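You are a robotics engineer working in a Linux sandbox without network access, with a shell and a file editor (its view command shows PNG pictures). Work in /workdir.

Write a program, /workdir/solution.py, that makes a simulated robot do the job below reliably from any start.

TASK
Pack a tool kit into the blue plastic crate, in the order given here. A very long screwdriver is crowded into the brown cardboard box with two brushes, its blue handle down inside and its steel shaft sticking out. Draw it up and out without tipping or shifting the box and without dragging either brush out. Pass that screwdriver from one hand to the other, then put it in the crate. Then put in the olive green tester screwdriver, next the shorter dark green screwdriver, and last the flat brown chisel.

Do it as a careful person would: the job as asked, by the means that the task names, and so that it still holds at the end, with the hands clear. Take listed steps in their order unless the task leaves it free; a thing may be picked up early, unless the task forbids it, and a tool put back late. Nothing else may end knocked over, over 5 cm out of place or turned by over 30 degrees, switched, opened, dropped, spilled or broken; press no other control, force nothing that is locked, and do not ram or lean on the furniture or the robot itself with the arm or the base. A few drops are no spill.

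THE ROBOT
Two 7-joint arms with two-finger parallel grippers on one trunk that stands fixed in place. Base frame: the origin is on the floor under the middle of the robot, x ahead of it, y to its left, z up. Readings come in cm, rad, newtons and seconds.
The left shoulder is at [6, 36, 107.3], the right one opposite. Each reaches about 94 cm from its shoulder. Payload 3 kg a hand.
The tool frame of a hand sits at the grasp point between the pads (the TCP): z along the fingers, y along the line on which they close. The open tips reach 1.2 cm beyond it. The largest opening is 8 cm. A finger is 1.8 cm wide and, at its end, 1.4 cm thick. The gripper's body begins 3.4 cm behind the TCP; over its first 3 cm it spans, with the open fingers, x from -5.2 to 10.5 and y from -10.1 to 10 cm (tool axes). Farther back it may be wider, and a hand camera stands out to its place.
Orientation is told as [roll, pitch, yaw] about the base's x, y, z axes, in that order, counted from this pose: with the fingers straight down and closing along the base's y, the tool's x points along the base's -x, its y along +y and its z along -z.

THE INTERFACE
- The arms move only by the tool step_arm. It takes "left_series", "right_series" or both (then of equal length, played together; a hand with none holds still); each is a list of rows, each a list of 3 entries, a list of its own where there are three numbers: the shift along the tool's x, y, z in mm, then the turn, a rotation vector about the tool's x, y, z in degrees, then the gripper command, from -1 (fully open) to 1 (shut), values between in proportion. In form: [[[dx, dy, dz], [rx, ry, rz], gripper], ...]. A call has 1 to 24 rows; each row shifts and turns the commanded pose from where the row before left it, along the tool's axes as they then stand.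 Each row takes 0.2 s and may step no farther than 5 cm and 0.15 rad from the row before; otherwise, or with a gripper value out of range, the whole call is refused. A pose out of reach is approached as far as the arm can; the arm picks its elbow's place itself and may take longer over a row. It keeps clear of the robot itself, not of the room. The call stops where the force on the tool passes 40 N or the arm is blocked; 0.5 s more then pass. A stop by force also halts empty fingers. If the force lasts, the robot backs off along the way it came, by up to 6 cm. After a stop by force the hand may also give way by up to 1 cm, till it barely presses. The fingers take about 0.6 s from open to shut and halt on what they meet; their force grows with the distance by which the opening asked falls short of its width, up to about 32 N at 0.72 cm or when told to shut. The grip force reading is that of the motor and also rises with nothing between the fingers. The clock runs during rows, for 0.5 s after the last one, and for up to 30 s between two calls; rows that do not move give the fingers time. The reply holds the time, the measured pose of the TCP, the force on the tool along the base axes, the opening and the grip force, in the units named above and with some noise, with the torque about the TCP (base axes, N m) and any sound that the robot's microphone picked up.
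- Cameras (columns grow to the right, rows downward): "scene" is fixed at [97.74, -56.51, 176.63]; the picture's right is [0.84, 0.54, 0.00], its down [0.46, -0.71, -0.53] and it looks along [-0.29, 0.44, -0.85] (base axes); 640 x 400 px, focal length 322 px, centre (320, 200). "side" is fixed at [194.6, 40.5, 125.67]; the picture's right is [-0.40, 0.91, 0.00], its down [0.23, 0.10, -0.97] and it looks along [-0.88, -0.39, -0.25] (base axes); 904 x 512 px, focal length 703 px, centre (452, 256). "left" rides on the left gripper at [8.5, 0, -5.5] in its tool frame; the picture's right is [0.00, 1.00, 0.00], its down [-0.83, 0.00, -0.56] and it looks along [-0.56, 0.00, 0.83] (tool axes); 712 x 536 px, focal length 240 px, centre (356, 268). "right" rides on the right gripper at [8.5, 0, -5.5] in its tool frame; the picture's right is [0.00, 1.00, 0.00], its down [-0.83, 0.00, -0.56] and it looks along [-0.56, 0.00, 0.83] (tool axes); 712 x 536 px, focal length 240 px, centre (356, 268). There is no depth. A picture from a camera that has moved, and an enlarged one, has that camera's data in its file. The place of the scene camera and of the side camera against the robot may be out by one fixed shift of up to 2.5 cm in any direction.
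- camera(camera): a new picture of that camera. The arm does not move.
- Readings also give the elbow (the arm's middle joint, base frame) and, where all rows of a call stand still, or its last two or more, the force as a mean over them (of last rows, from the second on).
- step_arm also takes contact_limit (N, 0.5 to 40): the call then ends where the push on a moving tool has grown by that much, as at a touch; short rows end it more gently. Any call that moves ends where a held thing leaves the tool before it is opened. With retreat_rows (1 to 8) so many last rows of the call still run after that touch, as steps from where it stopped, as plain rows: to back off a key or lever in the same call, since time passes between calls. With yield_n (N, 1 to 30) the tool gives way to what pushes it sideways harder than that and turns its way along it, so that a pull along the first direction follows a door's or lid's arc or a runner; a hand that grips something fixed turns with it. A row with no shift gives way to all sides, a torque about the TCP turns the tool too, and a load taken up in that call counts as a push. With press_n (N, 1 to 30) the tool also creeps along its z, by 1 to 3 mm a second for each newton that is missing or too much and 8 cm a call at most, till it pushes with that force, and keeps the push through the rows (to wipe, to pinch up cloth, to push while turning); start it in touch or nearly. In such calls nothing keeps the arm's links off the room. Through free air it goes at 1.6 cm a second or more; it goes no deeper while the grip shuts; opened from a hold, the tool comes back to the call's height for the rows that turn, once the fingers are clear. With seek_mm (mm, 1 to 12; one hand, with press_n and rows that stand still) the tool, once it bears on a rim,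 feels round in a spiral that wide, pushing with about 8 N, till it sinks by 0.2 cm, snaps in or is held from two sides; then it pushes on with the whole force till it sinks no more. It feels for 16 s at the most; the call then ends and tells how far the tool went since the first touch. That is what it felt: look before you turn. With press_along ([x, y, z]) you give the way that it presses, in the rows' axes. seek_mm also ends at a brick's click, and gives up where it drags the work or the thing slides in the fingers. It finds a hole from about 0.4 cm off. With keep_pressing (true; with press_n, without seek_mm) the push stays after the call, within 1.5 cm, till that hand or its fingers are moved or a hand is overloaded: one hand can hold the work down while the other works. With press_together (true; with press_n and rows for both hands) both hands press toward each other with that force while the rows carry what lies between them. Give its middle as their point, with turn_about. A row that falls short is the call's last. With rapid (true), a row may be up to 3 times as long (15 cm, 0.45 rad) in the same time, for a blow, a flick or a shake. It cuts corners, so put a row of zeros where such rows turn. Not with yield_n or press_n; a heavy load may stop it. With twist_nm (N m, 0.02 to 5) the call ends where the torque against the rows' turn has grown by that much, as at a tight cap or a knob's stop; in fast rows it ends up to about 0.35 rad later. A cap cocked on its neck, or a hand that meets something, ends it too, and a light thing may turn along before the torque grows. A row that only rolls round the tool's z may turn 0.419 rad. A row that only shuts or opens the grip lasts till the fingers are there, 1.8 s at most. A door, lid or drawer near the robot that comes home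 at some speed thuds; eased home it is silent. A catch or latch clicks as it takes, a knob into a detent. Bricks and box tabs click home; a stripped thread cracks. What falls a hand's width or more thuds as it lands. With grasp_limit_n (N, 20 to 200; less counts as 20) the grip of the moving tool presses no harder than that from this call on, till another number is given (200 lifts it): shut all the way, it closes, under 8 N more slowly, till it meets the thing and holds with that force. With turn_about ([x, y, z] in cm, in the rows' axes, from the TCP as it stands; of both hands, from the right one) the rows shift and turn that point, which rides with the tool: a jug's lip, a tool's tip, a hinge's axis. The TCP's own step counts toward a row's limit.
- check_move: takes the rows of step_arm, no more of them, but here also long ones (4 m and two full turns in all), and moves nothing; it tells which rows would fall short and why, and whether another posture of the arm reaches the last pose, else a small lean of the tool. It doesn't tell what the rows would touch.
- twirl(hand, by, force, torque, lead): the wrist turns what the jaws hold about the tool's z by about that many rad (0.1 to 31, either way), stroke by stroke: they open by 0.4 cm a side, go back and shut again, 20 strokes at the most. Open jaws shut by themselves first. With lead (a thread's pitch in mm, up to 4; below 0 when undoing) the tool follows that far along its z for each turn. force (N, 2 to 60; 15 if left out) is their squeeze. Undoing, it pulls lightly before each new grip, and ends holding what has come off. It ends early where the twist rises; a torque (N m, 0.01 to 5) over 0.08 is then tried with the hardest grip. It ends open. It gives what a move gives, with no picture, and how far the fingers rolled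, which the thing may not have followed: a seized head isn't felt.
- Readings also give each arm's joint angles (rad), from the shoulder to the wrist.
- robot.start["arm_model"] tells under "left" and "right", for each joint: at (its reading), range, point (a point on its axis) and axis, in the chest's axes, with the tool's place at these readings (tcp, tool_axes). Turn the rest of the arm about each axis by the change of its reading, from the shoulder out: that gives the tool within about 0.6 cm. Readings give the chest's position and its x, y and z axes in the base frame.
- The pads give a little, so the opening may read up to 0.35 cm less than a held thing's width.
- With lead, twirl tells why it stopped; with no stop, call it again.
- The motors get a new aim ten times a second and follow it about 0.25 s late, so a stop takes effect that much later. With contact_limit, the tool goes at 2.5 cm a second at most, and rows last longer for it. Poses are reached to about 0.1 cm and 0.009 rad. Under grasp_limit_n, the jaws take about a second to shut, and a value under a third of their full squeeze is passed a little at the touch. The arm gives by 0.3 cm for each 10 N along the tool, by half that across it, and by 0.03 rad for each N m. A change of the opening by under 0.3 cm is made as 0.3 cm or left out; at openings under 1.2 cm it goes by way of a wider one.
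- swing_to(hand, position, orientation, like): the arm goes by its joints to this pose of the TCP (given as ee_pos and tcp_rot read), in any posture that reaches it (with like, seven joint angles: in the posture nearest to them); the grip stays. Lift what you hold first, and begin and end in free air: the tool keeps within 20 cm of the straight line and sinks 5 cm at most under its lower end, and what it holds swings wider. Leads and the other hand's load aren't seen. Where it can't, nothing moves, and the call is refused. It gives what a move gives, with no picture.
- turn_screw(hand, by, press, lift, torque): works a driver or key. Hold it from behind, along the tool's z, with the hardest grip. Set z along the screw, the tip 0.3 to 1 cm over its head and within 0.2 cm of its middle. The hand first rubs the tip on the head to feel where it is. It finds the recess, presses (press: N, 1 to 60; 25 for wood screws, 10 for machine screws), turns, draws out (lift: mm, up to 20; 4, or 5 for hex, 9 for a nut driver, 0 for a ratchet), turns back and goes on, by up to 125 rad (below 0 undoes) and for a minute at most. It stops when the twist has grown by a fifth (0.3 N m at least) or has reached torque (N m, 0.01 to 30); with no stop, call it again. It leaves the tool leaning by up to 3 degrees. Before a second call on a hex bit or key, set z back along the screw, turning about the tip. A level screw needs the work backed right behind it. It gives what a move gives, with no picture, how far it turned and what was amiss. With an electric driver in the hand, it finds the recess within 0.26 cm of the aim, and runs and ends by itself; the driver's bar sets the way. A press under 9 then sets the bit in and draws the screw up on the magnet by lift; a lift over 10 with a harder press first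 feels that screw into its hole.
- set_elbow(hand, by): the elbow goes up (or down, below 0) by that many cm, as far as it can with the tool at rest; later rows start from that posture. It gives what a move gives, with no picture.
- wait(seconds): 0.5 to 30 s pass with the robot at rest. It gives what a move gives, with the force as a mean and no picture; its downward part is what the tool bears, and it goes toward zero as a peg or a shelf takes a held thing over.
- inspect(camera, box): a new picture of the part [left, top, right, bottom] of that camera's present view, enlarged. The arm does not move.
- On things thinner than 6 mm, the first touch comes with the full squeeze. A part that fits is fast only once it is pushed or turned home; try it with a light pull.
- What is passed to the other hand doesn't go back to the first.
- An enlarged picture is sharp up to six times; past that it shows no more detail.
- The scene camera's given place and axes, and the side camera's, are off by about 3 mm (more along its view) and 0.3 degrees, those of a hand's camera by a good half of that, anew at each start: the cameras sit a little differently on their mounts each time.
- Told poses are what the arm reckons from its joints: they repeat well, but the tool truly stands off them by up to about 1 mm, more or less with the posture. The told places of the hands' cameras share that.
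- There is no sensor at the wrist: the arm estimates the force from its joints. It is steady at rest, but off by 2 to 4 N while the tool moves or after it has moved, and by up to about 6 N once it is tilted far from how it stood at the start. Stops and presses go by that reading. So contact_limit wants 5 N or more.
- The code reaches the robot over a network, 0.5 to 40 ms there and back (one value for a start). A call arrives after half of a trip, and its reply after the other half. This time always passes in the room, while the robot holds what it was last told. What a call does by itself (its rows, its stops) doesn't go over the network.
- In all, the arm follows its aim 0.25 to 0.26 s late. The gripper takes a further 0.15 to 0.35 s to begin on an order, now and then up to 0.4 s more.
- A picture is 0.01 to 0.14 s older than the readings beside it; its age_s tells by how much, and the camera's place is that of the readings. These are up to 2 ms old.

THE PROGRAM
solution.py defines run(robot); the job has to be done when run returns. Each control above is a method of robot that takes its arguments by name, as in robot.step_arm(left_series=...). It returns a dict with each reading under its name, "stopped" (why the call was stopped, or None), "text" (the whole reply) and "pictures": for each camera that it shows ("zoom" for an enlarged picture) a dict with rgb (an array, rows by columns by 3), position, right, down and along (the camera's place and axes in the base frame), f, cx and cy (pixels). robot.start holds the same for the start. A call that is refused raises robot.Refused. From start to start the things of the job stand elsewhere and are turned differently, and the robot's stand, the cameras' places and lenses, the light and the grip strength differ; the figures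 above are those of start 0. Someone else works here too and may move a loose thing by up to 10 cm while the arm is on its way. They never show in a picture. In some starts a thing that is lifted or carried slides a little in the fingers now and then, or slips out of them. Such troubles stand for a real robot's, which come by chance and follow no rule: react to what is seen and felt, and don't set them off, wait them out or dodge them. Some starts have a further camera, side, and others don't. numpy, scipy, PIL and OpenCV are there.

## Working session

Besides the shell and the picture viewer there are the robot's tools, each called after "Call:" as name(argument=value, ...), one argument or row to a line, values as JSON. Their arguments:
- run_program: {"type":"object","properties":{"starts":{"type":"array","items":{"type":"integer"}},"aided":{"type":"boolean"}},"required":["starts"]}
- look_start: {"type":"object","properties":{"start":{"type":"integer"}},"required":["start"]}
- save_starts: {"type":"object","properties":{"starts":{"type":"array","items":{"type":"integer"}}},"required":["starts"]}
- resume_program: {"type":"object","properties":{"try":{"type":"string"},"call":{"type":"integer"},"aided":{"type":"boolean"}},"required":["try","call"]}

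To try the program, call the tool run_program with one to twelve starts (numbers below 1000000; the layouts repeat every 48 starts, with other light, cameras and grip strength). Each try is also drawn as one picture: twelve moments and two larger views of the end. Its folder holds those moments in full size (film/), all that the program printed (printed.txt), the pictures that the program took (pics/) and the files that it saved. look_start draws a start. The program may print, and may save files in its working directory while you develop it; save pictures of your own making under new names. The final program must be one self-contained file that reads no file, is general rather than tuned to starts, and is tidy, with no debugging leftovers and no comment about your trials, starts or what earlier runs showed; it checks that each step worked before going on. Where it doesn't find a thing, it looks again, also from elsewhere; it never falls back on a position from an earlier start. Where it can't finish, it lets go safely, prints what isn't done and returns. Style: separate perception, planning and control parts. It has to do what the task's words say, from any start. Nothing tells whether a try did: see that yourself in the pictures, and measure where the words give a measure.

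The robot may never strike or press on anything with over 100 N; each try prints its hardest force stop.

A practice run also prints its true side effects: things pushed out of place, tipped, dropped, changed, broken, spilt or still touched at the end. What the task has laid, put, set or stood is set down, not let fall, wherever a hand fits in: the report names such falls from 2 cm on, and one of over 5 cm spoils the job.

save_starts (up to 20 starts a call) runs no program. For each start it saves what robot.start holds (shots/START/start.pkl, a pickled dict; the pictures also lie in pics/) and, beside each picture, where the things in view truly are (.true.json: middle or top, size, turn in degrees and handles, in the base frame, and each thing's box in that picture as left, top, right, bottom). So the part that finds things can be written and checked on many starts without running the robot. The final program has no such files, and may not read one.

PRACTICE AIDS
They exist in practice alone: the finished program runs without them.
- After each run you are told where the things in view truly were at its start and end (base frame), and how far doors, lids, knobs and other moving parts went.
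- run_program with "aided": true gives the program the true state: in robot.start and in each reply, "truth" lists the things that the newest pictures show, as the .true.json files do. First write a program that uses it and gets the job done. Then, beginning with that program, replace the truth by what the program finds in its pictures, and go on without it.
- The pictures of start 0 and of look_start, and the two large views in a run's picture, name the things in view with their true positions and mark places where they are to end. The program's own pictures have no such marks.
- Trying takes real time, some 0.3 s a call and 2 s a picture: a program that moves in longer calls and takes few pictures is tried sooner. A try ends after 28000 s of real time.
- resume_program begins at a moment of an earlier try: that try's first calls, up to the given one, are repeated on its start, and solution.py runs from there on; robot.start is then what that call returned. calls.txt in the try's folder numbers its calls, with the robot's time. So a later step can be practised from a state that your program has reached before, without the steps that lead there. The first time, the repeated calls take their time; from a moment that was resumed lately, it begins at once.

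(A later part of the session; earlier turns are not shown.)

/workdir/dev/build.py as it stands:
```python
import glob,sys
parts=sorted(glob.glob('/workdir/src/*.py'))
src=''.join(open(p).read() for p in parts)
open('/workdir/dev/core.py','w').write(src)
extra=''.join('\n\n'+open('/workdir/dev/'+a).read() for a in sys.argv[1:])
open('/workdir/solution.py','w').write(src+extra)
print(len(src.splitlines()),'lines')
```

```bash
cd /workdir && cat src/c_planning.py
```

```text
# =============================================================================
# Planning
# =============================================================================

LEAST_SLACK = 0.25
SKIM = 0.1
STAND_OFF = 11.0
LIFT = 3.5
RELEASE_GAP = 1.6
SWING = 0.2
NUDGE_GAP = 0.9


def patch(centre, half):
    """The corners of a level patch round a point."""
    return corners(centre - np.r_[half, 0], centre + np.r_[half, 0])


def least(balls, distances):
    return (distances - balls[..., 3]).min(-1)


def separation(a, b):
    """The least gap between two sets of balls."""
    a, b = a.astype(np.float32), b.astype(np.float32)
    squares = dot(a[..., :3], a[..., :3]) + np.swapaxes(dot(b[..., :3], b[..., :3]), -1, -2)
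    squares -= 2 * a[..., :3] @ np.swapaxes(b[..., :3], -1, -2)
    return (np.sqrt(np.abs(squares)) - a[..., 3:] - b[..., None, :, 3]).min((-1, -2))


def backed(T, by):
    """A hand's pose drawn back along its fingers."""
    return shifted(T, -T[..., :3, 2] * by)


def run_up(T):
    """Poses on the straight way by which a hand comes to a pose along its fingers, or leaves it."""
    return np.stack([backed(T, by) for by in np.linspace(0, STAND_OFF, 5)])


def lean(T):
    return np.arccos(np.clip(-T[..., 2, 2], -1, 1))


def effort_of(start, goals):
    """A small cost for how far a hand has to go and to turn."""
    cosine = ((start[:3, :3] * goals[..., :3, :3]).sum((-1, -2)) - 1) / 2
    return 0.015 * np.linalg.norm(goals[..., :3, 3] - start[:3, 3], axis=-1) + 0.3 * np.arccos(np.clip(cosine, -1, 1))


def strain(*slacks):
    """A cost for each row of slacks that grows as one runs out; over 100 once one has."""
    slacks = np.column_stack(slacks)
    short = np.maximum(LEAST_SLACK - slacks, 0)
    return (3 * np.exp(-np.maximum(slacks, 0) / 0.6) + 10 * short).sum(1) + 100 * short.any(1)


def optimise(cost, bounds, rng, effort=1.0, hints=()):
    """The cheapest parameters that a random search within the bounds finds, and their cost.
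    Hints are parameters that are worth trying."""
    low, high = np.array(bounds, float).T

    def costs(rows):
        return np.concatenate([cost(part.T) for part in np.array_split(rows, 1 + len(rows) // 300)])

    pool = np.clip(np.vstack([rng.uniform(low, high, (int(1500 * effort), len(low))), *hints]), low, high)
    price = costs(pool)
    for spread, lines in ((0.15, 40), (0.1, 28), (0.07, 20), (0.05, 14), (0.03, 10), (0.03, 6), (0.015, 4), (0.008, 3)):
        kept = np.argsort(price)[:int(lines * effort + 0.5)]
        steps = rng.normal(0, spread, (len(kept), 400 // lines, len(low))) * (high - low)
        steps *= rng.random(steps.shape) < 0.6
        steps[:, 0] = 0
        tried = np.clip(pool[kept, None] + steps, low, high)
        prices = costs(tried.reshape(-1, len(low))).reshape(len(kept), -1)
        pool, price = tried[np.arange(len(kept)), prices.argmin(1)], prices.min(1)
    return pool[price.argmin()], price.min()


def cheapest_path(lengths, least_strains, strain_of, most_checks=250):
    """The cheapest chain of legs from point 0 to point 1, or None. The true strain of a leg,
    strain_of(i, j), is worked out only once the leg looks worth taking."""
    prices, known = lengths + least_strains + 0.3, np.zeros(lengths.shape, bool)
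    while True:
        usable = (prices < 100) & (known | (known.sum() < 2 * most_checks))
        following = csgraph.dijkstra(prices * usable, indices=1, return_predecessors=True)[1]
        if following[0] < 0:
            return None
        path = [0]
        while path[-1] != 1:
            path.append(following[path[-1]])
        unknown = [(i, j) for i, j in zip(path, path[1:]) if not known[i, j]]
        if not unknown:
            return path
        for i, j in unknown:
            prices[i, j] = prices[j, i] = lengths[i, j] + strain_of(i, j)
            known[i, j] = known[j, i] = True


def square_grip(s, flip, pitch):
    """The pose of a tool in a hand that holds it at s, pitched about the line of closing."""
    rot = spin(EY, pitch) @ spin(EZ, np.pi * (flip > 0)) @ FINGERS_DOWN
    return inverse(pose(rot, np.multiply.outer(s, EX)))


@dataclass
class Pick:
    """A way to take a lying tool: the place along it, and the hand's flip, pitch and skew."""
    hand: str
    tool: Tool
    way: np.ndarray
    relay: bool = False     # whether the tool is only to be laid where it can be taken better

    @property
    def opening(self):
        width, skew = self.tool.grip_near(self.way[0])[1], np.abs(self.way[3])
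        return np.minimum((width + 2 * PAD_HALF_WIDTH * np.sin(skew)) / np.cos(skew) + 2.6, FULL_OPENING)

    def grasp(self, T, floor):
        """The hand's pose on the tool that lies at T, and the hold that it gives."""
        s, flip, pitch, skew = self.way
        s = self.tool.grip_near(s)[0]
        rot = spin(EY, pitch) @ spin(EZ, np.pi * (flip > 0)) @ FINGERS_DOWN
        pos = self.tool.point(T, s)
        pos[..., 2] = floor + SKIM + fingertip_depth(rot, 0)
        grip = inverse(pose(spin(EZ, heading(T)) @ rot, pos)) @ T
        return pose(spin(EZ, heading(T) + skew) @ rot, pos), Hold(self.hand, self.tool, grip)

    def aim(self, T, floor):
        return self.grasp(T, floor)[0]


@dataclass
class Nudge:
    """A way to push a lying tool with one open finger: the place along it (beyond it for its ends),
    the side, the push's veer and length, and the hand's yaw, pitch and roll."""
    hand: str
    tool: Tool
    way: np.ndarray
    opening = FULL_OPENING

    def stroke(self, T, floor):
        """The hand's pose beside the tool that lies at T, the point that it pushes, and the push."""
        place, side, veer, length, yaw, pitch, roll = self.way
        s = np.clip(place, 0, self.tool.length)
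        endwise = s != place
        inward = np.where(endwise, np.pi * (place > s), -np.copysign(np.pi / 2, side))
        normal, way = (spin(EZ, heading(T) + inward + turn)[..., 0] for turn in (0, veer))
        point = self.tool.point(T, s)
        finger = (point - normal * (PAD_HALF_WIDTH + ~endwise * self.tool.radius(s))[..., None] - NUDGE_GAP * way
                  + spin(EZ, heading(T))[:, 1] * (0.35 * side * endwise)[..., None])
        rot = spin(EZ, heading(T) + yaw) @ spin(EY, pitch) @ spin(EX, roll) @ FINGERS_DOWN
        to_middle = rot[..., 1] * np.copysign((FULL_OPENING + PAD_THICKNESS) / 2, rot[..., 2, 1:2])
        pos = finger + to_middle - 0.6 * rot[..., 2]
        pos[..., 2] = floor + SKIM + fingertip_depth(rot, FULL_OPENING)
        return pose(rot, pos), point, way * (length * np.where(endwise, 0.6, 1) + NUDGE_GAP)[..., None]

    def aim(self, T, floor):
        return self.stroke(T, floor)[0]

    def outcome(self, T, share=1.0):
        """Where the tool that lies at T should be after a share of the push."""
        _, point, push = self.stroke(T, 0.0)
        return self.tool.pushed(T, point, share * (push - NUDGE_GAP * unit(push)))


@dataclass
class Draw:
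    """A way to draw a standing tool out of the box: the place along it, the hand's flip, pitch and roll
    round it, and the two turns about its butt that free it from the rim."""
    hand: str
    tool: Tool
    way: np.ndarray
    opening = 4.5

    def stages(self, T, height):
        """The hand's poses with the tool as it stands at T, freed, and drawn up to a height; and the hold."""
        s, flip, pitch, roll, *turns = self.way
        hold = Hold(self.hand, self.tool, square_grip(s, flip, pitch))
        freed = T @ pose(spin(np.stack([0 * roll, *turns], -1)))
        drawn = shifted(freed, freed[..., :3, 0] * (height - T[2, 3]) / freed[..., 2, :1])
        in_tool = pose(spin(EX, roll)) @ inverse(hold.grip)
        return np.stack([stage @ in_tool for stage in (T, freed, drawn)]), hold


@dataclass
class Berth:
    """Where a hand lets go of a tool, how far above that it comes in, and the gap left under it."""
    tcp: np.ndarray
    rise: float
    gap: float


class Planner:
    """Chooses grasps, places and routes that the arms can reach without touching anything."""

    def __init__(self, arms, room, mishaps=()):
        self.arms, self.room, self.mishaps = arms, room, mishaps
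        self.rng = np.random.default_rng(0)
        self.stowings = defaultdict(list)   # for each tool, the grips and berths in the crate found so far

    def search(self, cost, bounds, what, hints=()):
        for effort in (1.0, 3.0):
            best, price = optimise(cost, bounds, self.rng, effort, hints)
            if price < 100:
                return best, price
        raise Setback(f"there is no clear way to {what}")

    def wariness(self, tcp):
        """A cost for poses that are like those at which a hand was held up."""
        return sum(6 * np.exp(-effort_of(T, tcp) / 0.12) for T in self.mishaps)

    def clearance(self, balls):
        return least(balls, self.room.distance(balls[..., :3]))

    def tool_clearance(self, balls, but):
        return least(balls, self.room.tool_distance(balls[..., :3], but))

    def litter(self, balls):
        """How likely bits too low to be seen lie by the balls, from 0 to 1; they lie round the clutter."""
        return np.exp(-np.maximum(least(balls, self.room.clutter_distance(balls[..., :3])), 0) / 8)

    def sweep(self, before, after):
        """A cost for dragging balls over the bench toward the clutter, where bits may lie in their way."""
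        near, nearer = (self.litter(balls[..., None, :]) for balls in (before, after))
        lengths = np.linalg.norm(after - before, axis=-1)
        return (lengths * (0.05 + np.maximum(3 * nearer - 2 * near, 0.3 * near))).max(-1)

    def headroom(self, balls):
        return least(balls, balls[..., 2] - self.room.floor(balls[..., :3]))

    def slacks(self, hand, poses, opening):
        """What a hand has to spare at each of the poses: in reach, in roll, in the wrist,
        between hand or arm and what stands about, and between palm and bench."""
        arm, limits = self.arms[hand].posture(poses)
        body = place_balls(poses, hand_balls(opening))
        free = [self.clearance(body), self.clearance(arm), self.headroom(body[..., FINGERS:, :]) - 0.6]
        return np.concatenate([limits, np.stack(free, -1)], -1)

    # ---- picking up ---------------------------------------------------------

    def pick_bounds(self, tool):
        return [(tool.grips[0][0], tool.grips[-1][1]), (-1, 1), (-0.75, 0.75), (-0.9, 0.9)]

    def lift(self, tool, T):
        """How far a tool that lies at T is lifted straight up before it is carried off."""
        return LIFT + (CRATE_SIZE[2] - CRATE_FLOOR) * self.room.in_crate(tool.point(T))

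    def pick_cost(self, pick, T):
        room, tool = self.room, pick.tool
        tcp, hold = pick.grasp(T, room.floor(tool.point(T)))
        poses = np.stack([*run_up(tcp), *(shifted(tcp, z * EZ) for z in np.arange(self.lift(tool, T), 0, -5))])
        closing = place_balls(tcp, hand_balls(np.linspace(pick.opening, hold.width, 3))[..., :FINGERS, :])
        squared = hold.balls(tcp)
        before, after = (least(balls, room.leeway(balls[..., :3], room.in_crate(tool.point(T))))
                         for balls in (place_balls(T, tool.balls()), squared))
        crowding = np.maximum(min(before, 1.5) - after, 0)
        cost = strain(self.slacks(pick.hand, poses, pick.opening).min(0), 10 * (after - min(before, 0) + 0.7),
                      self.tool_clearance(closing, tool).min(0),
                      self.tool_clearance(place_balls(tcp, HAND[FINGERS:]), None))
        skew = np.abs(pick.way[3])
        cost += skew * hold.lever * (0.4 + 0.1 * hold.lever * self.litter(squared)) + 8 * skew ** 2 + 3 * crowding ** 2
        return cost + 1.5 * lean(tcp) ** 2 + tool.imbalance(hold.place) + self.wariness(tcp), hold

    def adapt(self, plan, expected, seen):
        """The pose of the tool for a pick or a nudge to aim at: the seen one, or one a little toward
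        the expected one if that keeps the hand clear. None if the plan no longer suits."""
        tool, single = plan.tool, replace(plan, way=plan.way[:, None])
        floor = self.room.floor(tool.point(seen))
        distance, angle = gap(plan.aim(seen, floor), plan.aim(expected, floor))
        shift, turn = tool.point(expected) - tool.point(seen), wrap(heading(expected) - heading(seen))
        for share in (0, 0.35, 0.7, 1):
            T = tool.lying_at(tool.point(seen) + share * shift, heading(seen) + share * turn, floor)
            cost = self.pick_cost(single, T)[0] if isinstance(plan, Pick) else self.nudge_cost(single, T)
            if cost[0] < 100 and distance < 2.0 and angle < 0.25 and share * distance < 0.6:
                return T
        return None

    def pick(self, hand, tool, T, bounds=(), sequel=lambda hold, rest: 0.0):
        """The best way to take a tool, counting the cost of what the hold is then used for."""
        def cost(p):
            price, hold = self.pick_cost(Pick(hand, tool, p[:4]), T)
            return price + sequel(hold, p[4:])

        best, price = self.search(cost, self.pick_bounds(tool) + list(bounds), f"take the {tool.name}")
        return Pick(hand, tool, best[:4]), price

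    def relay(self, hand, tool, T, taker):
        """The best way to take a tool only to lay it where the taker can take it better, and its cost."""
        pick, price = self.pick(hand, tool, T, self.REST_BOUNDS, lambda hold, p: self.rest_cost(hold, p, taker))
        return replace(pick, relay=True), price + 1 + 0.2 * tool.length

    # ---- drawing a tool out of the box --------------------------------------

    def drawing_height(self):
        """The height at which a tool's butt is clear of the box and of what sticks out of it."""
        return self.room.box_contents()[:, 2].max(initial=self.room.level + BOX_SIZE[2]) + 3

    def draw(self, hand, tool, T, bounds, sequel):
        """The best way to draw a tool out, with the widest passage for its handle between rim and brushes."""
        def cost(p):
            poses, hold = Draw(hand, tool, p[:6]).stages(T, height)
            passage = tool.point(poses[1] @ hold.grip, np.arange(tool.handle, tool.length - 8)[:, None])
            free = np.minimum(room.clutter_distance(passage), block_distance(passage, room.box, BOX_SIZE, BOX_WALL))
            poses = np.stack([*poses, *run_up(poses[0])[1:]])
            price = strain(self.slacks(hand, poses, Draw.opening).min(0),
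                           self.tool_clearance(place_balls(poses[[0, 3]], HAND[FINGERS:]), None).min(0))
            price += 8 * np.exp(tool.radius(tool.handle / 2) - free.min(0)) + 20 * (p[4] ** 2 + p[5] ** 2)
            return price + 0.2 * tool.imbalance(p[0]) + self.wariness(poses[1]) + sequel(hold, p[6:])

        room, height = self.room, self.drawing_height()
        ways = [tool.grips[-1][:2], (-1, 1), (-0.75, 0.75), (-np.pi, np.pi), (-0.3, 0.3), (-0.3, 0.3)]
        return Draw(hand, tool, self.search(cost, ways + list(bounds), f"draw the {tool.name} out")[0][:6])
< truncated lines 315-370 >
...    floor = self.room.floor(pos)
        pos[..., 2] = floor + depth + gap_left
        tcp = pose(rot, pos)
        fall = tool.point(tcp @ hold.grip, tool.balance)[..., 2] - (floor + tool.lying - tool.slope * tool.balance)
        rise = np.where(self.room.in_crate(pos), CRATE_SIZE[2] - CRATE_FLOOR + 2 - gap_left, LIFT) + SWING * hold.lever
        return Berth(tcp, rise, gap_left), fall

    def berth_cost(self, hold, berth, fall, p):
        poses = np.stack([shifted(berth.tcp, np.multiply.outer(berth.rise * k, EZ)) for k in (0, 0.33, 0.67, 1)])
        opening = hold.width + RELEASE_GAP
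        low = np.concatenate([place_balls(berth.tcp, hand_balls(opening)), hold.balls(berth.tcp)], -2)
        cost = strain(self.slacks(hold.hand, poses, opening).min(0), 0.8 * self.tool_clearance(low, hold.tool) + 0.1,
                      4.3 - fall)
        tilt = 0.4 * lean(berth.tcp) ** 2 + (6 if hold.tool.flat else 1.5) * p[3] ** 2 + 3 * p[4] ** 2
        cost += tilt + self.wariness(berth.tcp)
        return cost + 0.5 * np.maximum(fall, 0) ** 2 + 3 * np.maximum(fall - 1.5, 0) + 0.5 * (berth.gap > 0)

    def stow_bounds(self, tool):
        x, y = CRATE_SIZE[:2] / 2 - CRATE_WALL - 3
        roll = 0.3 if tool.flat else 0.6
        return [(-x, x), (-y, y), (-np.pi, np.pi), (-roll, roll), (-0.36, 4.0 / tool.length), (-4, 3)]

    def stow_cost(self, hold, p):
        berth, fall = self.berth(hold, self.room.crate, p)
        balls = hold.balls(berth.tcp)
        crowding = 1.5 * np.exp(-np.maximum(self.tool_clearance(balls, hold.tool), 0) / 2)
        balls = place_balls(inverse(self.room.crate), balls)
        inside = CRATE_SIZE[:2] / 2 - CRATE_WALL - np.abs(balls[..., :2]) - balls[..., 3:]
        return self.berth_cost(hold, berth, fall, p) + strain(inside.min(-2)) + crowding

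    def stow(self, hold, tcp):
        def cost(p):
            return self.stow_cost(hold, p) + effort_of(tcp, self.berth(hold, self.room.crate, p)[0].tcp)

        hints = [way[3:] for way in self.stowings[hold.tool]]
        best, _ = self.search(cost, self.stow_bounds(hold.tool), f"lay the {hold.tool.name} in the crate", hints)
        return self.berth(hold, self.room.crate, best)[0]

    REST_BOUNDS = [(45, 85), (-30, 30), (-np.pi, np.pi), (-0.1, 0.1), (-0.05, 0.05), (0, 0)]

    def rest_cost(self, hold, p, taker):
        """The cost of laying a tool on the bench for a hand to take it up again from above."""
        berth, fall = self.berth(hold, pose(), p)
        balls, T = hold.balls(berth.tcp), berth.tcp @ hold.grip
        grips = hold.tool.point(T, hold.tool.grip_near(hold.tool.balance * np.array([[0.4], [1.1], [1.9]]))[0])
        again = [self.slacks(taker, hand_pose(grips + EZ, heading(T) + turn), 5.0).min(0) for turn in (0, np.pi)]
        open_bench = strain(self.room.inland(balls).min(-1) / 4 - 0.5, self.clearance(balls) / 3,
                            self.tool_clearance(balls, hold.tool) / 2,
                            np.where(self.room.in_crate(T[..., :3, 3]), -9, 9))
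        cost = self.berth_cost(hold, berth, fall, p) + open_bench + 4 * self.litter(balls)
        return cost + np.minimum(*(strain(s) for s in again))

    def rest(self, hold, tcp, taker):
        def cost(p):
            return self.rest_cost(hold, p, taker) + effort_of(tcp, self.berth(hold, pose(), p)[0].tcp)

        best, _ = self.search(cost, self.REST_BOUNDS, f"lay the {hold.tool.name} on the bench")
        return self.berth(hold, pose(), best)[0]

    # ---- passing from hand to hand ------------------------------------------

    MEETING_BOUNDS = [(45, 80), (-22, 22), (6, 26), (-np.pi, np.pi), (-0.9, 0.9), (-0.9, 0.9), (0, 1)]

    def stowing_grips(self, hand, tool):
        """Grips from which a hand can lay a tool in the crate, and their costs."""
        def grip(p):
            return square_grip(*p[:3])

        def cost(p):
            return self.stow_cost(Hold(hand, tool, grip(p)), p[3:]) + 0.5 * p[2] ** 2 + 1.5 * tool.imbalance(p[0])

        for effort in (1.0, 3.0):
            found = [optimise(cost, [stretch[:2], (flip, flip), (-0.6, 0.6)] + self.stow_bounds(tool),
                              self.rng, effort, self.stowings[tool]) for stretch in tool.grips for flip in (-1, 1)]
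            found = [(way, price) for way, price in found if price < 100]
            if found:
                self.stowings[tool] += [way for way, _ in found]
                return np.array([grip(way) for way, _ in found]), np.array([price for _, price in found])
        raise Setback(f"there is no clear way to lay the {tool.name} in the crate")

    def meeting(self, hold, grips, p):
        """The poses of giver and taker, the taker's hold and its cost, for a place (x, y, height),
        a heading, the two hands' rolls about the tool and a choice among the taker's grips."""
        x, y, height, yaw, giver_roll, taker_roll, choice = p
        choice = np.minimum(choice * len(grips[0]), len(grips[0]) - 1).astype(int)
        taken = Hold(OTHER[hold.hand], hold.tool, grips[0][choice])
        T = pose(spin(EZ, yaw), np.stack([x, y, self.room.level + height], -1)) @ pose(pos=-hold.tool.balance * EX)
        giver = T @ pose(spin(EX, giver_roll)) @ inverse(hold.grip)
        taker = T @ pose(spin(EX, taker_roll)) @ inverse(taken.grip)
        return giver, taker, taken, grips[1][choice]

    def meeting_cost(self, hold, grips, p):
        giver, taker, taken, cost = self.meeting(hold, grips, p)
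        hands, arms = [], []
        for h, tcp in ((hold, giver), (taken, taker)):
            poses = np.stack([tcp, backed(tcp, STAND_OFF)])
            hands.append(place_balls(poses, hand_balls(h.width + 3.5)))
            arms.append(self.arms[h.hand].posture(poses)[0])
            cost = cost + strain(self.slacks(h.hand, poses, h.width + 3.5).min(0) - (0.5, 0, 0.5, 1, 1, 3))
            cost = cost + 0.3 * lean(tcp) ** 2
        bodies = [np.concatenate([hand[..., FINGERS::2, :], arm], -2) for hand, arm in zip(hands, arms)]
        apart = [separation(part, bodies[1 - k][0]) for k in (0, 1) for part in (arms[k][0], bodies[k][1])]
        uncrossed = SIDE[taken.hand] * (backed(taker, 20) - backed(giver, 20))[:, 1, 3]
        balls = hold.balls(giver, SWING)
        cost += strain(separation(hands[0][0], hands[1][0]) / 1.5 - 0.7, np.min(apart, 0) / 2 - 1.5,
                       uncrossed / 8 - 0.5, self.clearance(balls) / 2 - 0.5, self.room.inland(balls).min(-1) / 4,
                       np.where(self.room.in_crate(balls[..., :3]).any(-1), -9, 9))
        return cost + self.hazard(hold, giver) + np.cos(p[4] - p[5]) ** 2

    def meet(self, hold, grips, tcp):
        """Where the hands meet: the giver's pose, the taker's, and the hold that the taker gets."""
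        def cost(p):
            return self.meeting_cost(hold, grips, p) + effort_of(tcp, self.meeting(hold, grips, p)[0])

        best, _ = self.search(cost, self.MEETING_BOUNDS, f"pass the {hold.tool.name}")
        return self.meeting(hold, grips, best)[:3]

    # ---- looking ------------------------------------------------------------

    def viewpoint(self, hand, now, points, other, flaw):
        """A pose from which a hand's camera has the points in view, and its cost.
        flaw(eye, lines) is the caller's cost for places of the camera and its lines of sight."""
        def cost(tcp):
            eye = carry(tcp, CAMERA_PLACE[None])
            lines = np.linspace(points, eye, 24)[1:]
            body = np.concatenate([place_balls(tcp, HAND[::8]), self.arms[hand].posture(tcp)[0]], -2)
            price = strain(self.slacks(hand, tcp, FULL_OPENING) - (2.5, 0, 1, 3, 3, 6),
                           separation(body, other[::4]) / 3 - 4)
            price += 20 * (1 - dot(unit(points.mean(0) - eye[:, 0]), tcp[:, :3, :3] @ CAMERA_AIM)[:, 0])
            price += 3 * np.exp(-np.maximum(self.room.distance(lines).min(0), 0) / 1.5).mean(-1)
            return price + flaw(eye[:, 0], lines) + effort_of(now, tcp)

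        heights = self.room.level + np.array([14, 48])
        bounds = [(38, 90), (-55, 55), heights, (-np.pi, np.pi), (-1.0, 0.6)]
        best, price = self.search(lambda p: cost(hand_pose(p[:3].T, p[3], p[4])), bounds, "look")
        staying = cost(now[None])[0] - 1.0
        return (now, staying) if staying < price else (hand_pose(best[:3], *best[3:]), price)

    def overlook(self, hand, now, target, other, earlier):
        """A pose that looks down on a place from elsewhere than the earlier eyes did, and its cost."""
        def flaw(eye, _):
            repeats = sum(4 * np.exp(-np.linalg.norm(eye - seen, axis=1) / 12) for seen in earlier)
            return repeats + 6 * (1 + unit(target - eye)[:, 2]) + (np.linalg.norm(target - eye, axis=1) / 20 - 2) ** 2

        return self.viewpoint(hand, now, patch(target, (4, 4))[::2], other, flaw)

    def search_places(self, last_seen):
        """Places at which to look for a tool: where it was last seen, then all over the bench."""
        places = np.column_stack(combinations((58.0, 84.0), np.arange(-44.0, 45, 22)))
        places = np.vstack([self.room.crate[:2, 3], places[self.room.inland(places) > -5]])
        centre = (60, 0) if last_seen is None else last_seen[:2]
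        places = sorted(places, key=lambda place: np.linalg.norm(place - centre))
        return [np.r_[place, self.room.level] for place in [centre] * 2 + places * 2]

    def side_view(self, now, hold, tcp, other):
        """A pose from which the free hand sees the held tool from the side."""
        points = hold.tool.point(tcp @ hold.grip, np.linspace(0, hold.tool.length, 7))

        def flaw(eye, lines):
            rays = points.mean(0) - eye
            hidden = block_distance(lines, backed(tcp, 30), np.array([7, 21, 26.6])).min(0) < 0.5
            return (4 * hidden.mean(-1) + 4 * (1 - np.abs(unit(rays) @ tcp[:3, 1])) ** 2
                    + (np.linalg.norm(rays, axis=1) / 50 - 0.9) ** 2)

        return self.viewpoint(OTHER[hold.hand], now, points, other, flaw)[0]

    # ---- routes -------------------------------------------------------------

    def route_slacks(self, hand, poses, opening, hold, swing, other):
        body = place_balls(poses, hand_balls(opening))
        if hold:
            body = np.concatenate([body, hold.balls(poses, swing)], -2)
        everything = np.concatenate([body, self.arms[hand].posture(poses)[0]], -2)
        free = [self.clearance(body) - 1.0, self.headroom(body) - 1.0, body[..., 0].min(-1) - 22,
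                self.tool_clearance(body, hold and hold.tool) - 0.5, separation(everything, other) - 2.0]
        return np.concatenate([self.slacks(hand, poses, opening), np.stack(free, -1)], -1)

    def hazard(self, hold, poses):
        """How badly a tool would land if it fell: far, by a wall, on another tool or near the bench's edge."""
        points = hold.tool.point(poses @ hold.grip, np.linspace(0, hold.tool.length, 5)[:, None])
        height = points[..., 2].mean(0) - self.room.level
        points[..., 2] = self.room.level + 2
        crowded = np.exp(-np.maximum(self.room.distance(points), 0) / 5).mean(0)
        crowded += 0.5 * np.exp(-np.maximum(self.room.tool_distance(points, hold.tool).min(0), 0) / 4)
        return 0.04 * height + 1.5 * crowded + 2 * np.exp(-np.maximum(self.room.inland(points[1]), 0) / 5)

    def exits(self, end, slacks):
        """Pairs of places by which a hand gets out from under something: first aside, then up."""
        aside = end + self.rng.uniform((-12, -12, 0, 0, 0, -0.8), (12, 12, 8, 0, 0, 0.8), (120, 6))
        up = aside.copy()
        up[:, 2] = max(self.room.level + 34, end[2] + 10)
        ways = np.concatenate([np.linspace(end, aside, 6), np.linspace(aside, up, 10)])
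        best = np.argsort(strain(np.min([slacks(stage) for stage in ways], 0)))[:4]
        return np.vstack([aside[best], up[best]])

    def way_points(self, a, b, count):
        """The two ends of a route, places above them, and places strewn about between them."""
        heights = np.arange(min(a[2], b[2]), max(a[2], b[2], self.room.level + 45), 3.0)
        above = [np.r_[c[:2], z, c[3:]] for c in (a, b) for z in (*heights, a[2], b[2]) if z > c[2] + 1]
        shares = np.clip(self.rng.uniform(-0.4, 1.4, (count, 2)), 0, 1)
        strewn = a + (b - a) * np.repeat(shares, 3, axis=1)
        strewn[:, :2] += self.rng.normal(0, 10, (count, 2)) * (self.rng.random((count, 1)) < 0.7)
        strewn[:, 2] = self.rng.choice(heights, count)
        return np.vstack([a, b, *above, strewn])

    def blocked_legs(self, poses):
        """For each pair of poses, whether the straight way between them leads the palm into something."""
        palms = backed(poses, 7)[:, :3, 3].astype(np.float32)
        return self.room.distance(np.linspace(palms[:, None], palms, 16)[1:-1]).min(0) < 2.8

    def route(self, hand, start, goal, opening, hold, other):
        """Poses that lead a hand, with what it holds, to a goal and keep it clear of all."""
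        def roll_to_spare(end):
            return min(self.arms[hand].posture(from_coordinates(np.linspace(a, end, 90)))[1][:, 1].min(), 0)

        def slacks(c):
            nearness = np.clip(1.3 - np.linalg.norm(c[:, :3] - [[a[:3]], [b[:3]]], axis=-1) / 10, 0, 1)
            return (self.route_slacks(hand, from_coordinates(c), opening, hold, swing, other)
                    + (nearness[..., None] * allowance[:, None]).max(0))

        def leg_strain(i, j):
            return strain(slacks(np.linspace(points[i], points[j], int(sizes[i, j] / 2.5) + 2)).min(0)[None])[0]

        a, b = coordinates(start), coordinates(goal)
        turn = wrap(b[5] - a[5])
        b = max((np.r_[b[:5], a[5] + t] for t in (turn, turn - np.copysign(2 * np.pi, turn))), key=roll_to_spare)
        for count, ends, swing in ((150, (), SWING), (0, (a, b), SWING), (20, (a, b), SWING / 2), (0, (a, b), 0)):
            at_ends = self.route_slacks(hand, np.stack([start, goal]), opening, hold, swing, other)
            allowance = np.maximum(0.6 - at_ends, 0)
            points = np.vstack([self.way_points(a, b, count), *(self.exits(end, slacks) for end in ends)])
            crowding = strain(slacks(points))
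            points, crowding = points[crowding < 100], crowding[crowding < 100]
            poses = from_coordinates(points)
            sizes = leg_size(points[:, None], points) @ (1, max(hold.lever, 12) if hold else 12)
            rates = 0.02 + 0.04 * (self.hazard(hold, poses) if hold else 0 * crowding)
            path = cheapest_path(0.3 + sizes * (rates[:, None] + rates) / 2,
                                 np.maximum(crowding[:, None], crowding) + 100 * self.blocked_legs(poses), leg_strain)
            if path:
                break
        else:
            raise Setback(f"there is no clear route for the {hand} hand")
        return [from_coordinates(c) for p, q in zip(points[path], points[path[1:]])
                for c in np.linspace(p, q, int(abs(q[5] - p[5]) / 2.2) + 2)[1:]]
```

```bash
cd /workdir && (dev/py dev/fake.py -t 3 27 30 > /tmp/f1.txt 2>&1 & dev/py dev/fake.py -t 0 45 22 > /tmp/f2.txt 2>&1; wait); cat /tmp/f1.txt /tmp/f2.txt | tail -40
```

```text
  3 ok   falls 0.6 1.9 1.8 1.3 hand 0.5 arm 0.4 load 0.8 other 2.8 reach 1.3 shoves 0 grasps 7 t332 cpu80 
      Setback: the long screwdriver no longer lies by the fingers. 
      Setback: the tester screwdriver no longer lies by the fingers.
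 27 ok   falls 2.2 0.6 1.5 1.7 hand 0.8 arm 0.3 load 1.0 other 9.4 reach 1.2 shoves 0 grasps 6 t260 cpu41
 30 ok   falls 0.3 -0.1 0.2 0.2 hand 0.3 arm 2.1 load -0.1 other 5.8 reach 2.4 shoves 0 grasps 5 t255 cpu26 
      Setback: the tester screwdriver no longer lies by the fingers. 
      Setback: the short screwdriver no longer lies by the fingers.
  0 ok   falls 0.6 0.3 0.7 1.2 hand 1.1 arm 1.4 load 1.8 other 2.5 reach 0.5 shoves 0 grasps 8 t348 cpu56 
      Setback: the tester screwdriver no longer lies by the fingers. 
      Setback: the short screwdriver no longer lies by the fingers.
 45 ok   falls 0.5 0.1 0.1 0.4 hand 0.7 arm 2.4 load 1.5 other 4.6 reach 1.2 shoves 0 grasps 7 t272 cpu25 
      Setback: the chisel no longer lies by the fingers.
 22 ok   falls 0.3 0.0 0.4 0.5 hand 1.1 arm 1.8 load 2.0 other 3.8 reach 2.1 shoves 0 grasps 6 t262 cpu35 
      Setback: the short screwdriver no longer lies by the fingers.
```

```bash
cd /workdir && cat src/d_control.py; cat dev/x_drop.py
```

```text
# =============================================================================
# Control
# =============================================================================

class Rig:
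    """Moves the arms, works the grippers and takes pictures; keeps the newest readings."""
    MOST_ROWS = 24
    TOUCH = 7.0

    def __init__(self, robot):
        self.robot, self.reading = robot, robot.start
        chest = pose(np.array(robot.start["chest axes"]).T, robot.start["chest position"])
        self.arms = {hand: Arm(hand, robot.start["arm_model"][hand], chest) for hand in SIDE}
        self.asked = {hand: FULL_OPENING for hand in SIDE}
        self.mishaps = []
        self.casts = dict.fromkeys((*SIDE, "scene"), 0.0)
        self.casts = {camera: colour_cast(self.view(camera, robot.start)) for camera in self.casts}
        self.first_views = {camera: self.view(camera, robot.start) for camera in self.casts}
        self.first_poses = {hand: self.tcp(hand) for hand in SIDE}

    def tcp(self, hand):
        rot = Rotation.from_euler("xyz", self.reading[hand + "_tcp_rot"]).as_matrix()
        return pose(rot @ FINGERS_DOWN, self.reading[hand + "_ee_pos"])

    def opening(self, hand):
        return self.reading[hand + "_gripper_width"]

    def body(self, hand):
        return self.arms[hand].body(self.tcp(hand), self.opening(hand))

    def view(self, camera, reply):
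        """A camera's picture in a reply, with the robot masked out."""
        pictures = reply["pictures"]
        view = View(pictures["zoom" if "zoom" in pictures else camera], self.casts[camera])
        for hand in SIDE:
            if hand == camera:
                view.blank_hand(self.tcp(hand), self.opening(hand))
            else:
                view.blank_balls(view.clear, self.body(hand) + (0, 0, 0, 0 if camera in SIDE else 2))
        return view

    def look(self, camera):
        return self.view(camera, self.robot.camera(camera=camera))

    def look_closely(self, hand, points):
        """A view from a hand's camera, enlarged to show the given points."""
        first, since = self.first_views[hand], self.first_poses[hand] @ inverse(self.tcp(hand))
        size = np.array(first.size)
        pixels = np.clip(first.project(carry(since, points)), 0, size)
        extent = size * np.clip((np.ptp(pixels, axis=0) / size).max(), 0.17, 0.95)
        corner = np.clip((pixels.min(0) + pixels.max(0) - extent) / 2, 0, size - extent)
        box = np.r_[corner, corner + extent].astype(int).tolist()
        return self.view(hand, self.robot.inspect(camera=hand, box=box))

    def rows(self, hand, poses):
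        """The rows that lead a hand from the first of the poses through the others."""
        steps = inverse(poses[:-1]) @ poses[1:]
        turns = Rotation.from_matrix(steps[:, :3, :3]).as_rotvec(degrees=True)
        grip = 1 - 2 * self.asked[hand] / FULL_OPENING
        return [[(10 * step[:3, 3]).tolist(), turn.tolist(), grip] for step, turn in zip(steps, turns)]

    def leg(self, hand, goal):
        """Coordinates of the hand as it stands and of a goal, less than a half turn apart."""
        start, goal = coordinates(self.tcp(hand)), coordinates(goal)
        goal[5] = start[5] + wrap(goal[5] - start[5])
        return start, goal

    def command(self, control, **arguments):
        """Calls a control of the robot and tells why it was stopped, if it was."""
        try:
            self.reading = control(**arguments)
        except self.robot.Refused as refusal:
            raise Setback(f"a move was refused: {refusal}") from refusal
        return self.reading["stopped"]

    def send(self, series, **limits):
        return self.command(self.robot.step_arm, **{hand + "_series": rows for hand, rows in series.items()}, **limits)

    def settle(self):
        """Lets the arms come fully to rest."""
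        self.command(self.robot.wait, seconds=0.5)

    def stray(self, hand):
        """How far an elbow is from where the arm's model has it."""
        return np.linalg.norm(self.body(hand)[Arm.ELBOW, :3] - self.reading[hand + "_elbow"])

    def lift_elbow(self, hand):
        if self.stray(hand) > 6:
            with suppress(Setback):
                self.command(self.robot.set_elbow, hand=hand, by=30)

    def unwind(self, hand):
        """Rolls a hand to the middle of its last joint's range."""
        model = self.robot.start["arm_model"][hand]
        way = np.sign(np.dot(model["axis"][6], model["tool_axes"][2]))
        by = way * (np.mean(model["range"][6]) - self.reading[hand + "_joint angles"][6])
        self.glide({hand: self.tcp(hand) @ pose(spin(EZ, by))})

    def resume_posture(self, hand):
        """Takes an arm by its joints to the kind of posture that it started in; the hand ends where it is."""
        like = [*self.robot.start[hand + "_joint angles"][:6], self.reading[hand + "_joint angles"][6]]
        self.command(self.robot.swing_to, hand=hand, position=self.reading[hand + "_ee_pos"],
                     orientation=self.reading[hand + "_tcp_rot"], like=like)

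    def glide(self, goals, pace=1.0):
        """Takes one hand or both straight to their goals, easing in and out."""
        while True:
            legs = {hand: self.leg(hand, goal) for hand, goal in goals.items()}
            need = max(np.max(leg_size(*leg) / (3.0, 0.095)) for leg in legs.values()) / pace + 1
            parts = int(np.ceil(need / self.MOST_ROWS))
            t = np.linspace(0, 1, int(np.ceil(need / parts)) + 1)[:, None]
            poses = {hand: from_coordinates(a + (b - a) * t * t * (3 - 2 * t) / parts) for hand, (a, b) in legs.items()}
            stopped = self.send({hand: self.rows(hand, poses[hand]) for hand in goals})
            if stopped:
                raise Setback(f"a move was stopped: {stopped}")
            for hand in goals:
                distance, angle = gap(self.tcp(hand), poses[hand][-1])
                if distance > 1.5 or angle > 0.12:
                    raise Setback(f"the {hand} hand fell short")
            if parts == 1:
                return

    def feel(self, hand, goal, step=0.5):
        """Takes a hand slowly toward a goal; tells why it stopped on the way, if it did."""
        a, b = self.leg(hand, goal)
        count = np.clip(np.ceil(np.max(leg_size(a, b) / (step, 0.05))), 1, self.MOST_ROWS)
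        poses = from_coordinates(np.linspace(a, b, int(count) + 1))
        opening = self.opening(hand)
        stopped = self.send({hand: self.rows(hand, poses)}, contact_limit=self.TOUCH)
        if self.opening(hand) < 0.75 * opening and not self.asked[hand]:
            raise Setback(f"the {hand} hand lost what it held")
        return stopped

    def creep(self, hand, goal, tolerance=0.25):
        """Takes a hand slowly to a goal and tells whether it got there. A touch that holds it up
        twice running, farther from the goal than the tolerance, is a setback."""
        for _ in range(4):
            before = gap(self.tcp(hand), goal)[0]
            stopped = self.feel(hand, goal)
            left = gap(self.tcp(hand), goal)[0]
            if left < (0.25 if stopped else 0.5):
                return True
            if before - left < 0.5:
                break
        if left > tolerance:
            self.mishaps.append(goal)
            raise Setback(f"the {hand} hand was held up {left:.1f} cm short")
        return False

    def touch_down(self, hand, goal, early=0.0):
        """Brings a hand down to where it should touch; tells how much higher it did, or None."""
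        if self.creep(hand, shifted(goal, 0.9 * EZ), early) and not self.feel(hand, shifted(goal, -1.5 * EZ), 0.1):
            return None
        return self.tcp(hand)[2, 3] - goal[2, 3]

    def pinch(self, hold, tolerance):
        """Shuts the fingers for a hold. They stop short at first, so as not to squeeze something
        thinner; if the width is wrong, they open again and that is a setback."""
        hand, opening = hold.hand, self.asked[hold.hand]
        for stage in (max(hold.least_width - 0.8, 0), 0):
            self.grip(hand, stage)
            found = self.opening(hand)
            if not hold.least_width - 0.45 < found < hold.width + tolerance + 2 * (stage > 0):
                self.grip(hand, opening)
                raise Setback(f"the {hand} hand closed to {found:.1f} cm, not to {hold.width:.1f} cm")

    def grip(self, hand, opening):
        self.asked[hand] = float(np.clip(opening, 0, FULL_OPENING))
        self.send({hand: self.rows(hand, np.array([self.tcp(hand)] * 2))})
# dev only: the program itself opens the fingers once per tool somewhere on a carrying route, to practise the recovery
_rng = np.random.default_rng(); _dropped = set(); _follow = Job.follow
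def _follow2(self, hand, route):
    rig = self.rig
    if not self.holds(hand) or self.hold.tool in _dropped or _rng.random() < (0.5 if self.hold.tool is LONG else 0.15):
        return _follow(self, hand, route)
    _dropped.add(self.hold.tool)
    pts = [rig.tcp(hand)] + list(route); L = np.r_[0, np.cumsum([gap(a, b)[0] + 1 for a, b in zip(pts, pts[1:])])]
    at = L[-1] * _rng.random() ** 0.6; k = int(np.searchsorted(L, at)) - 1
    _follow(self, hand, route[:k])
    a, b = rig.leg(hand, route[k]); u = (at - L[k]) / (L[k + 1] - L[k])
    rig.glide({hand: from_coordinates(a + (b - a) * u)}, 0.8); self.check_hold()
    T = rig.tcp(hand); print("FORCED", self.hold.tool.name, T[:3, 3].round(0), "crate" if self.room.in_crate(T[:3, 3]) else "")
    rig.grip(hand, self.hold.width + 1.5); rig.grip(hand, 0); self.check_hold()
    _follow(self, hand, route[k:])
Job.follow = _follow2
```

```bash
cd /workdir && python3 dev/build.py x_log.py
```

```text
2537 lines
```

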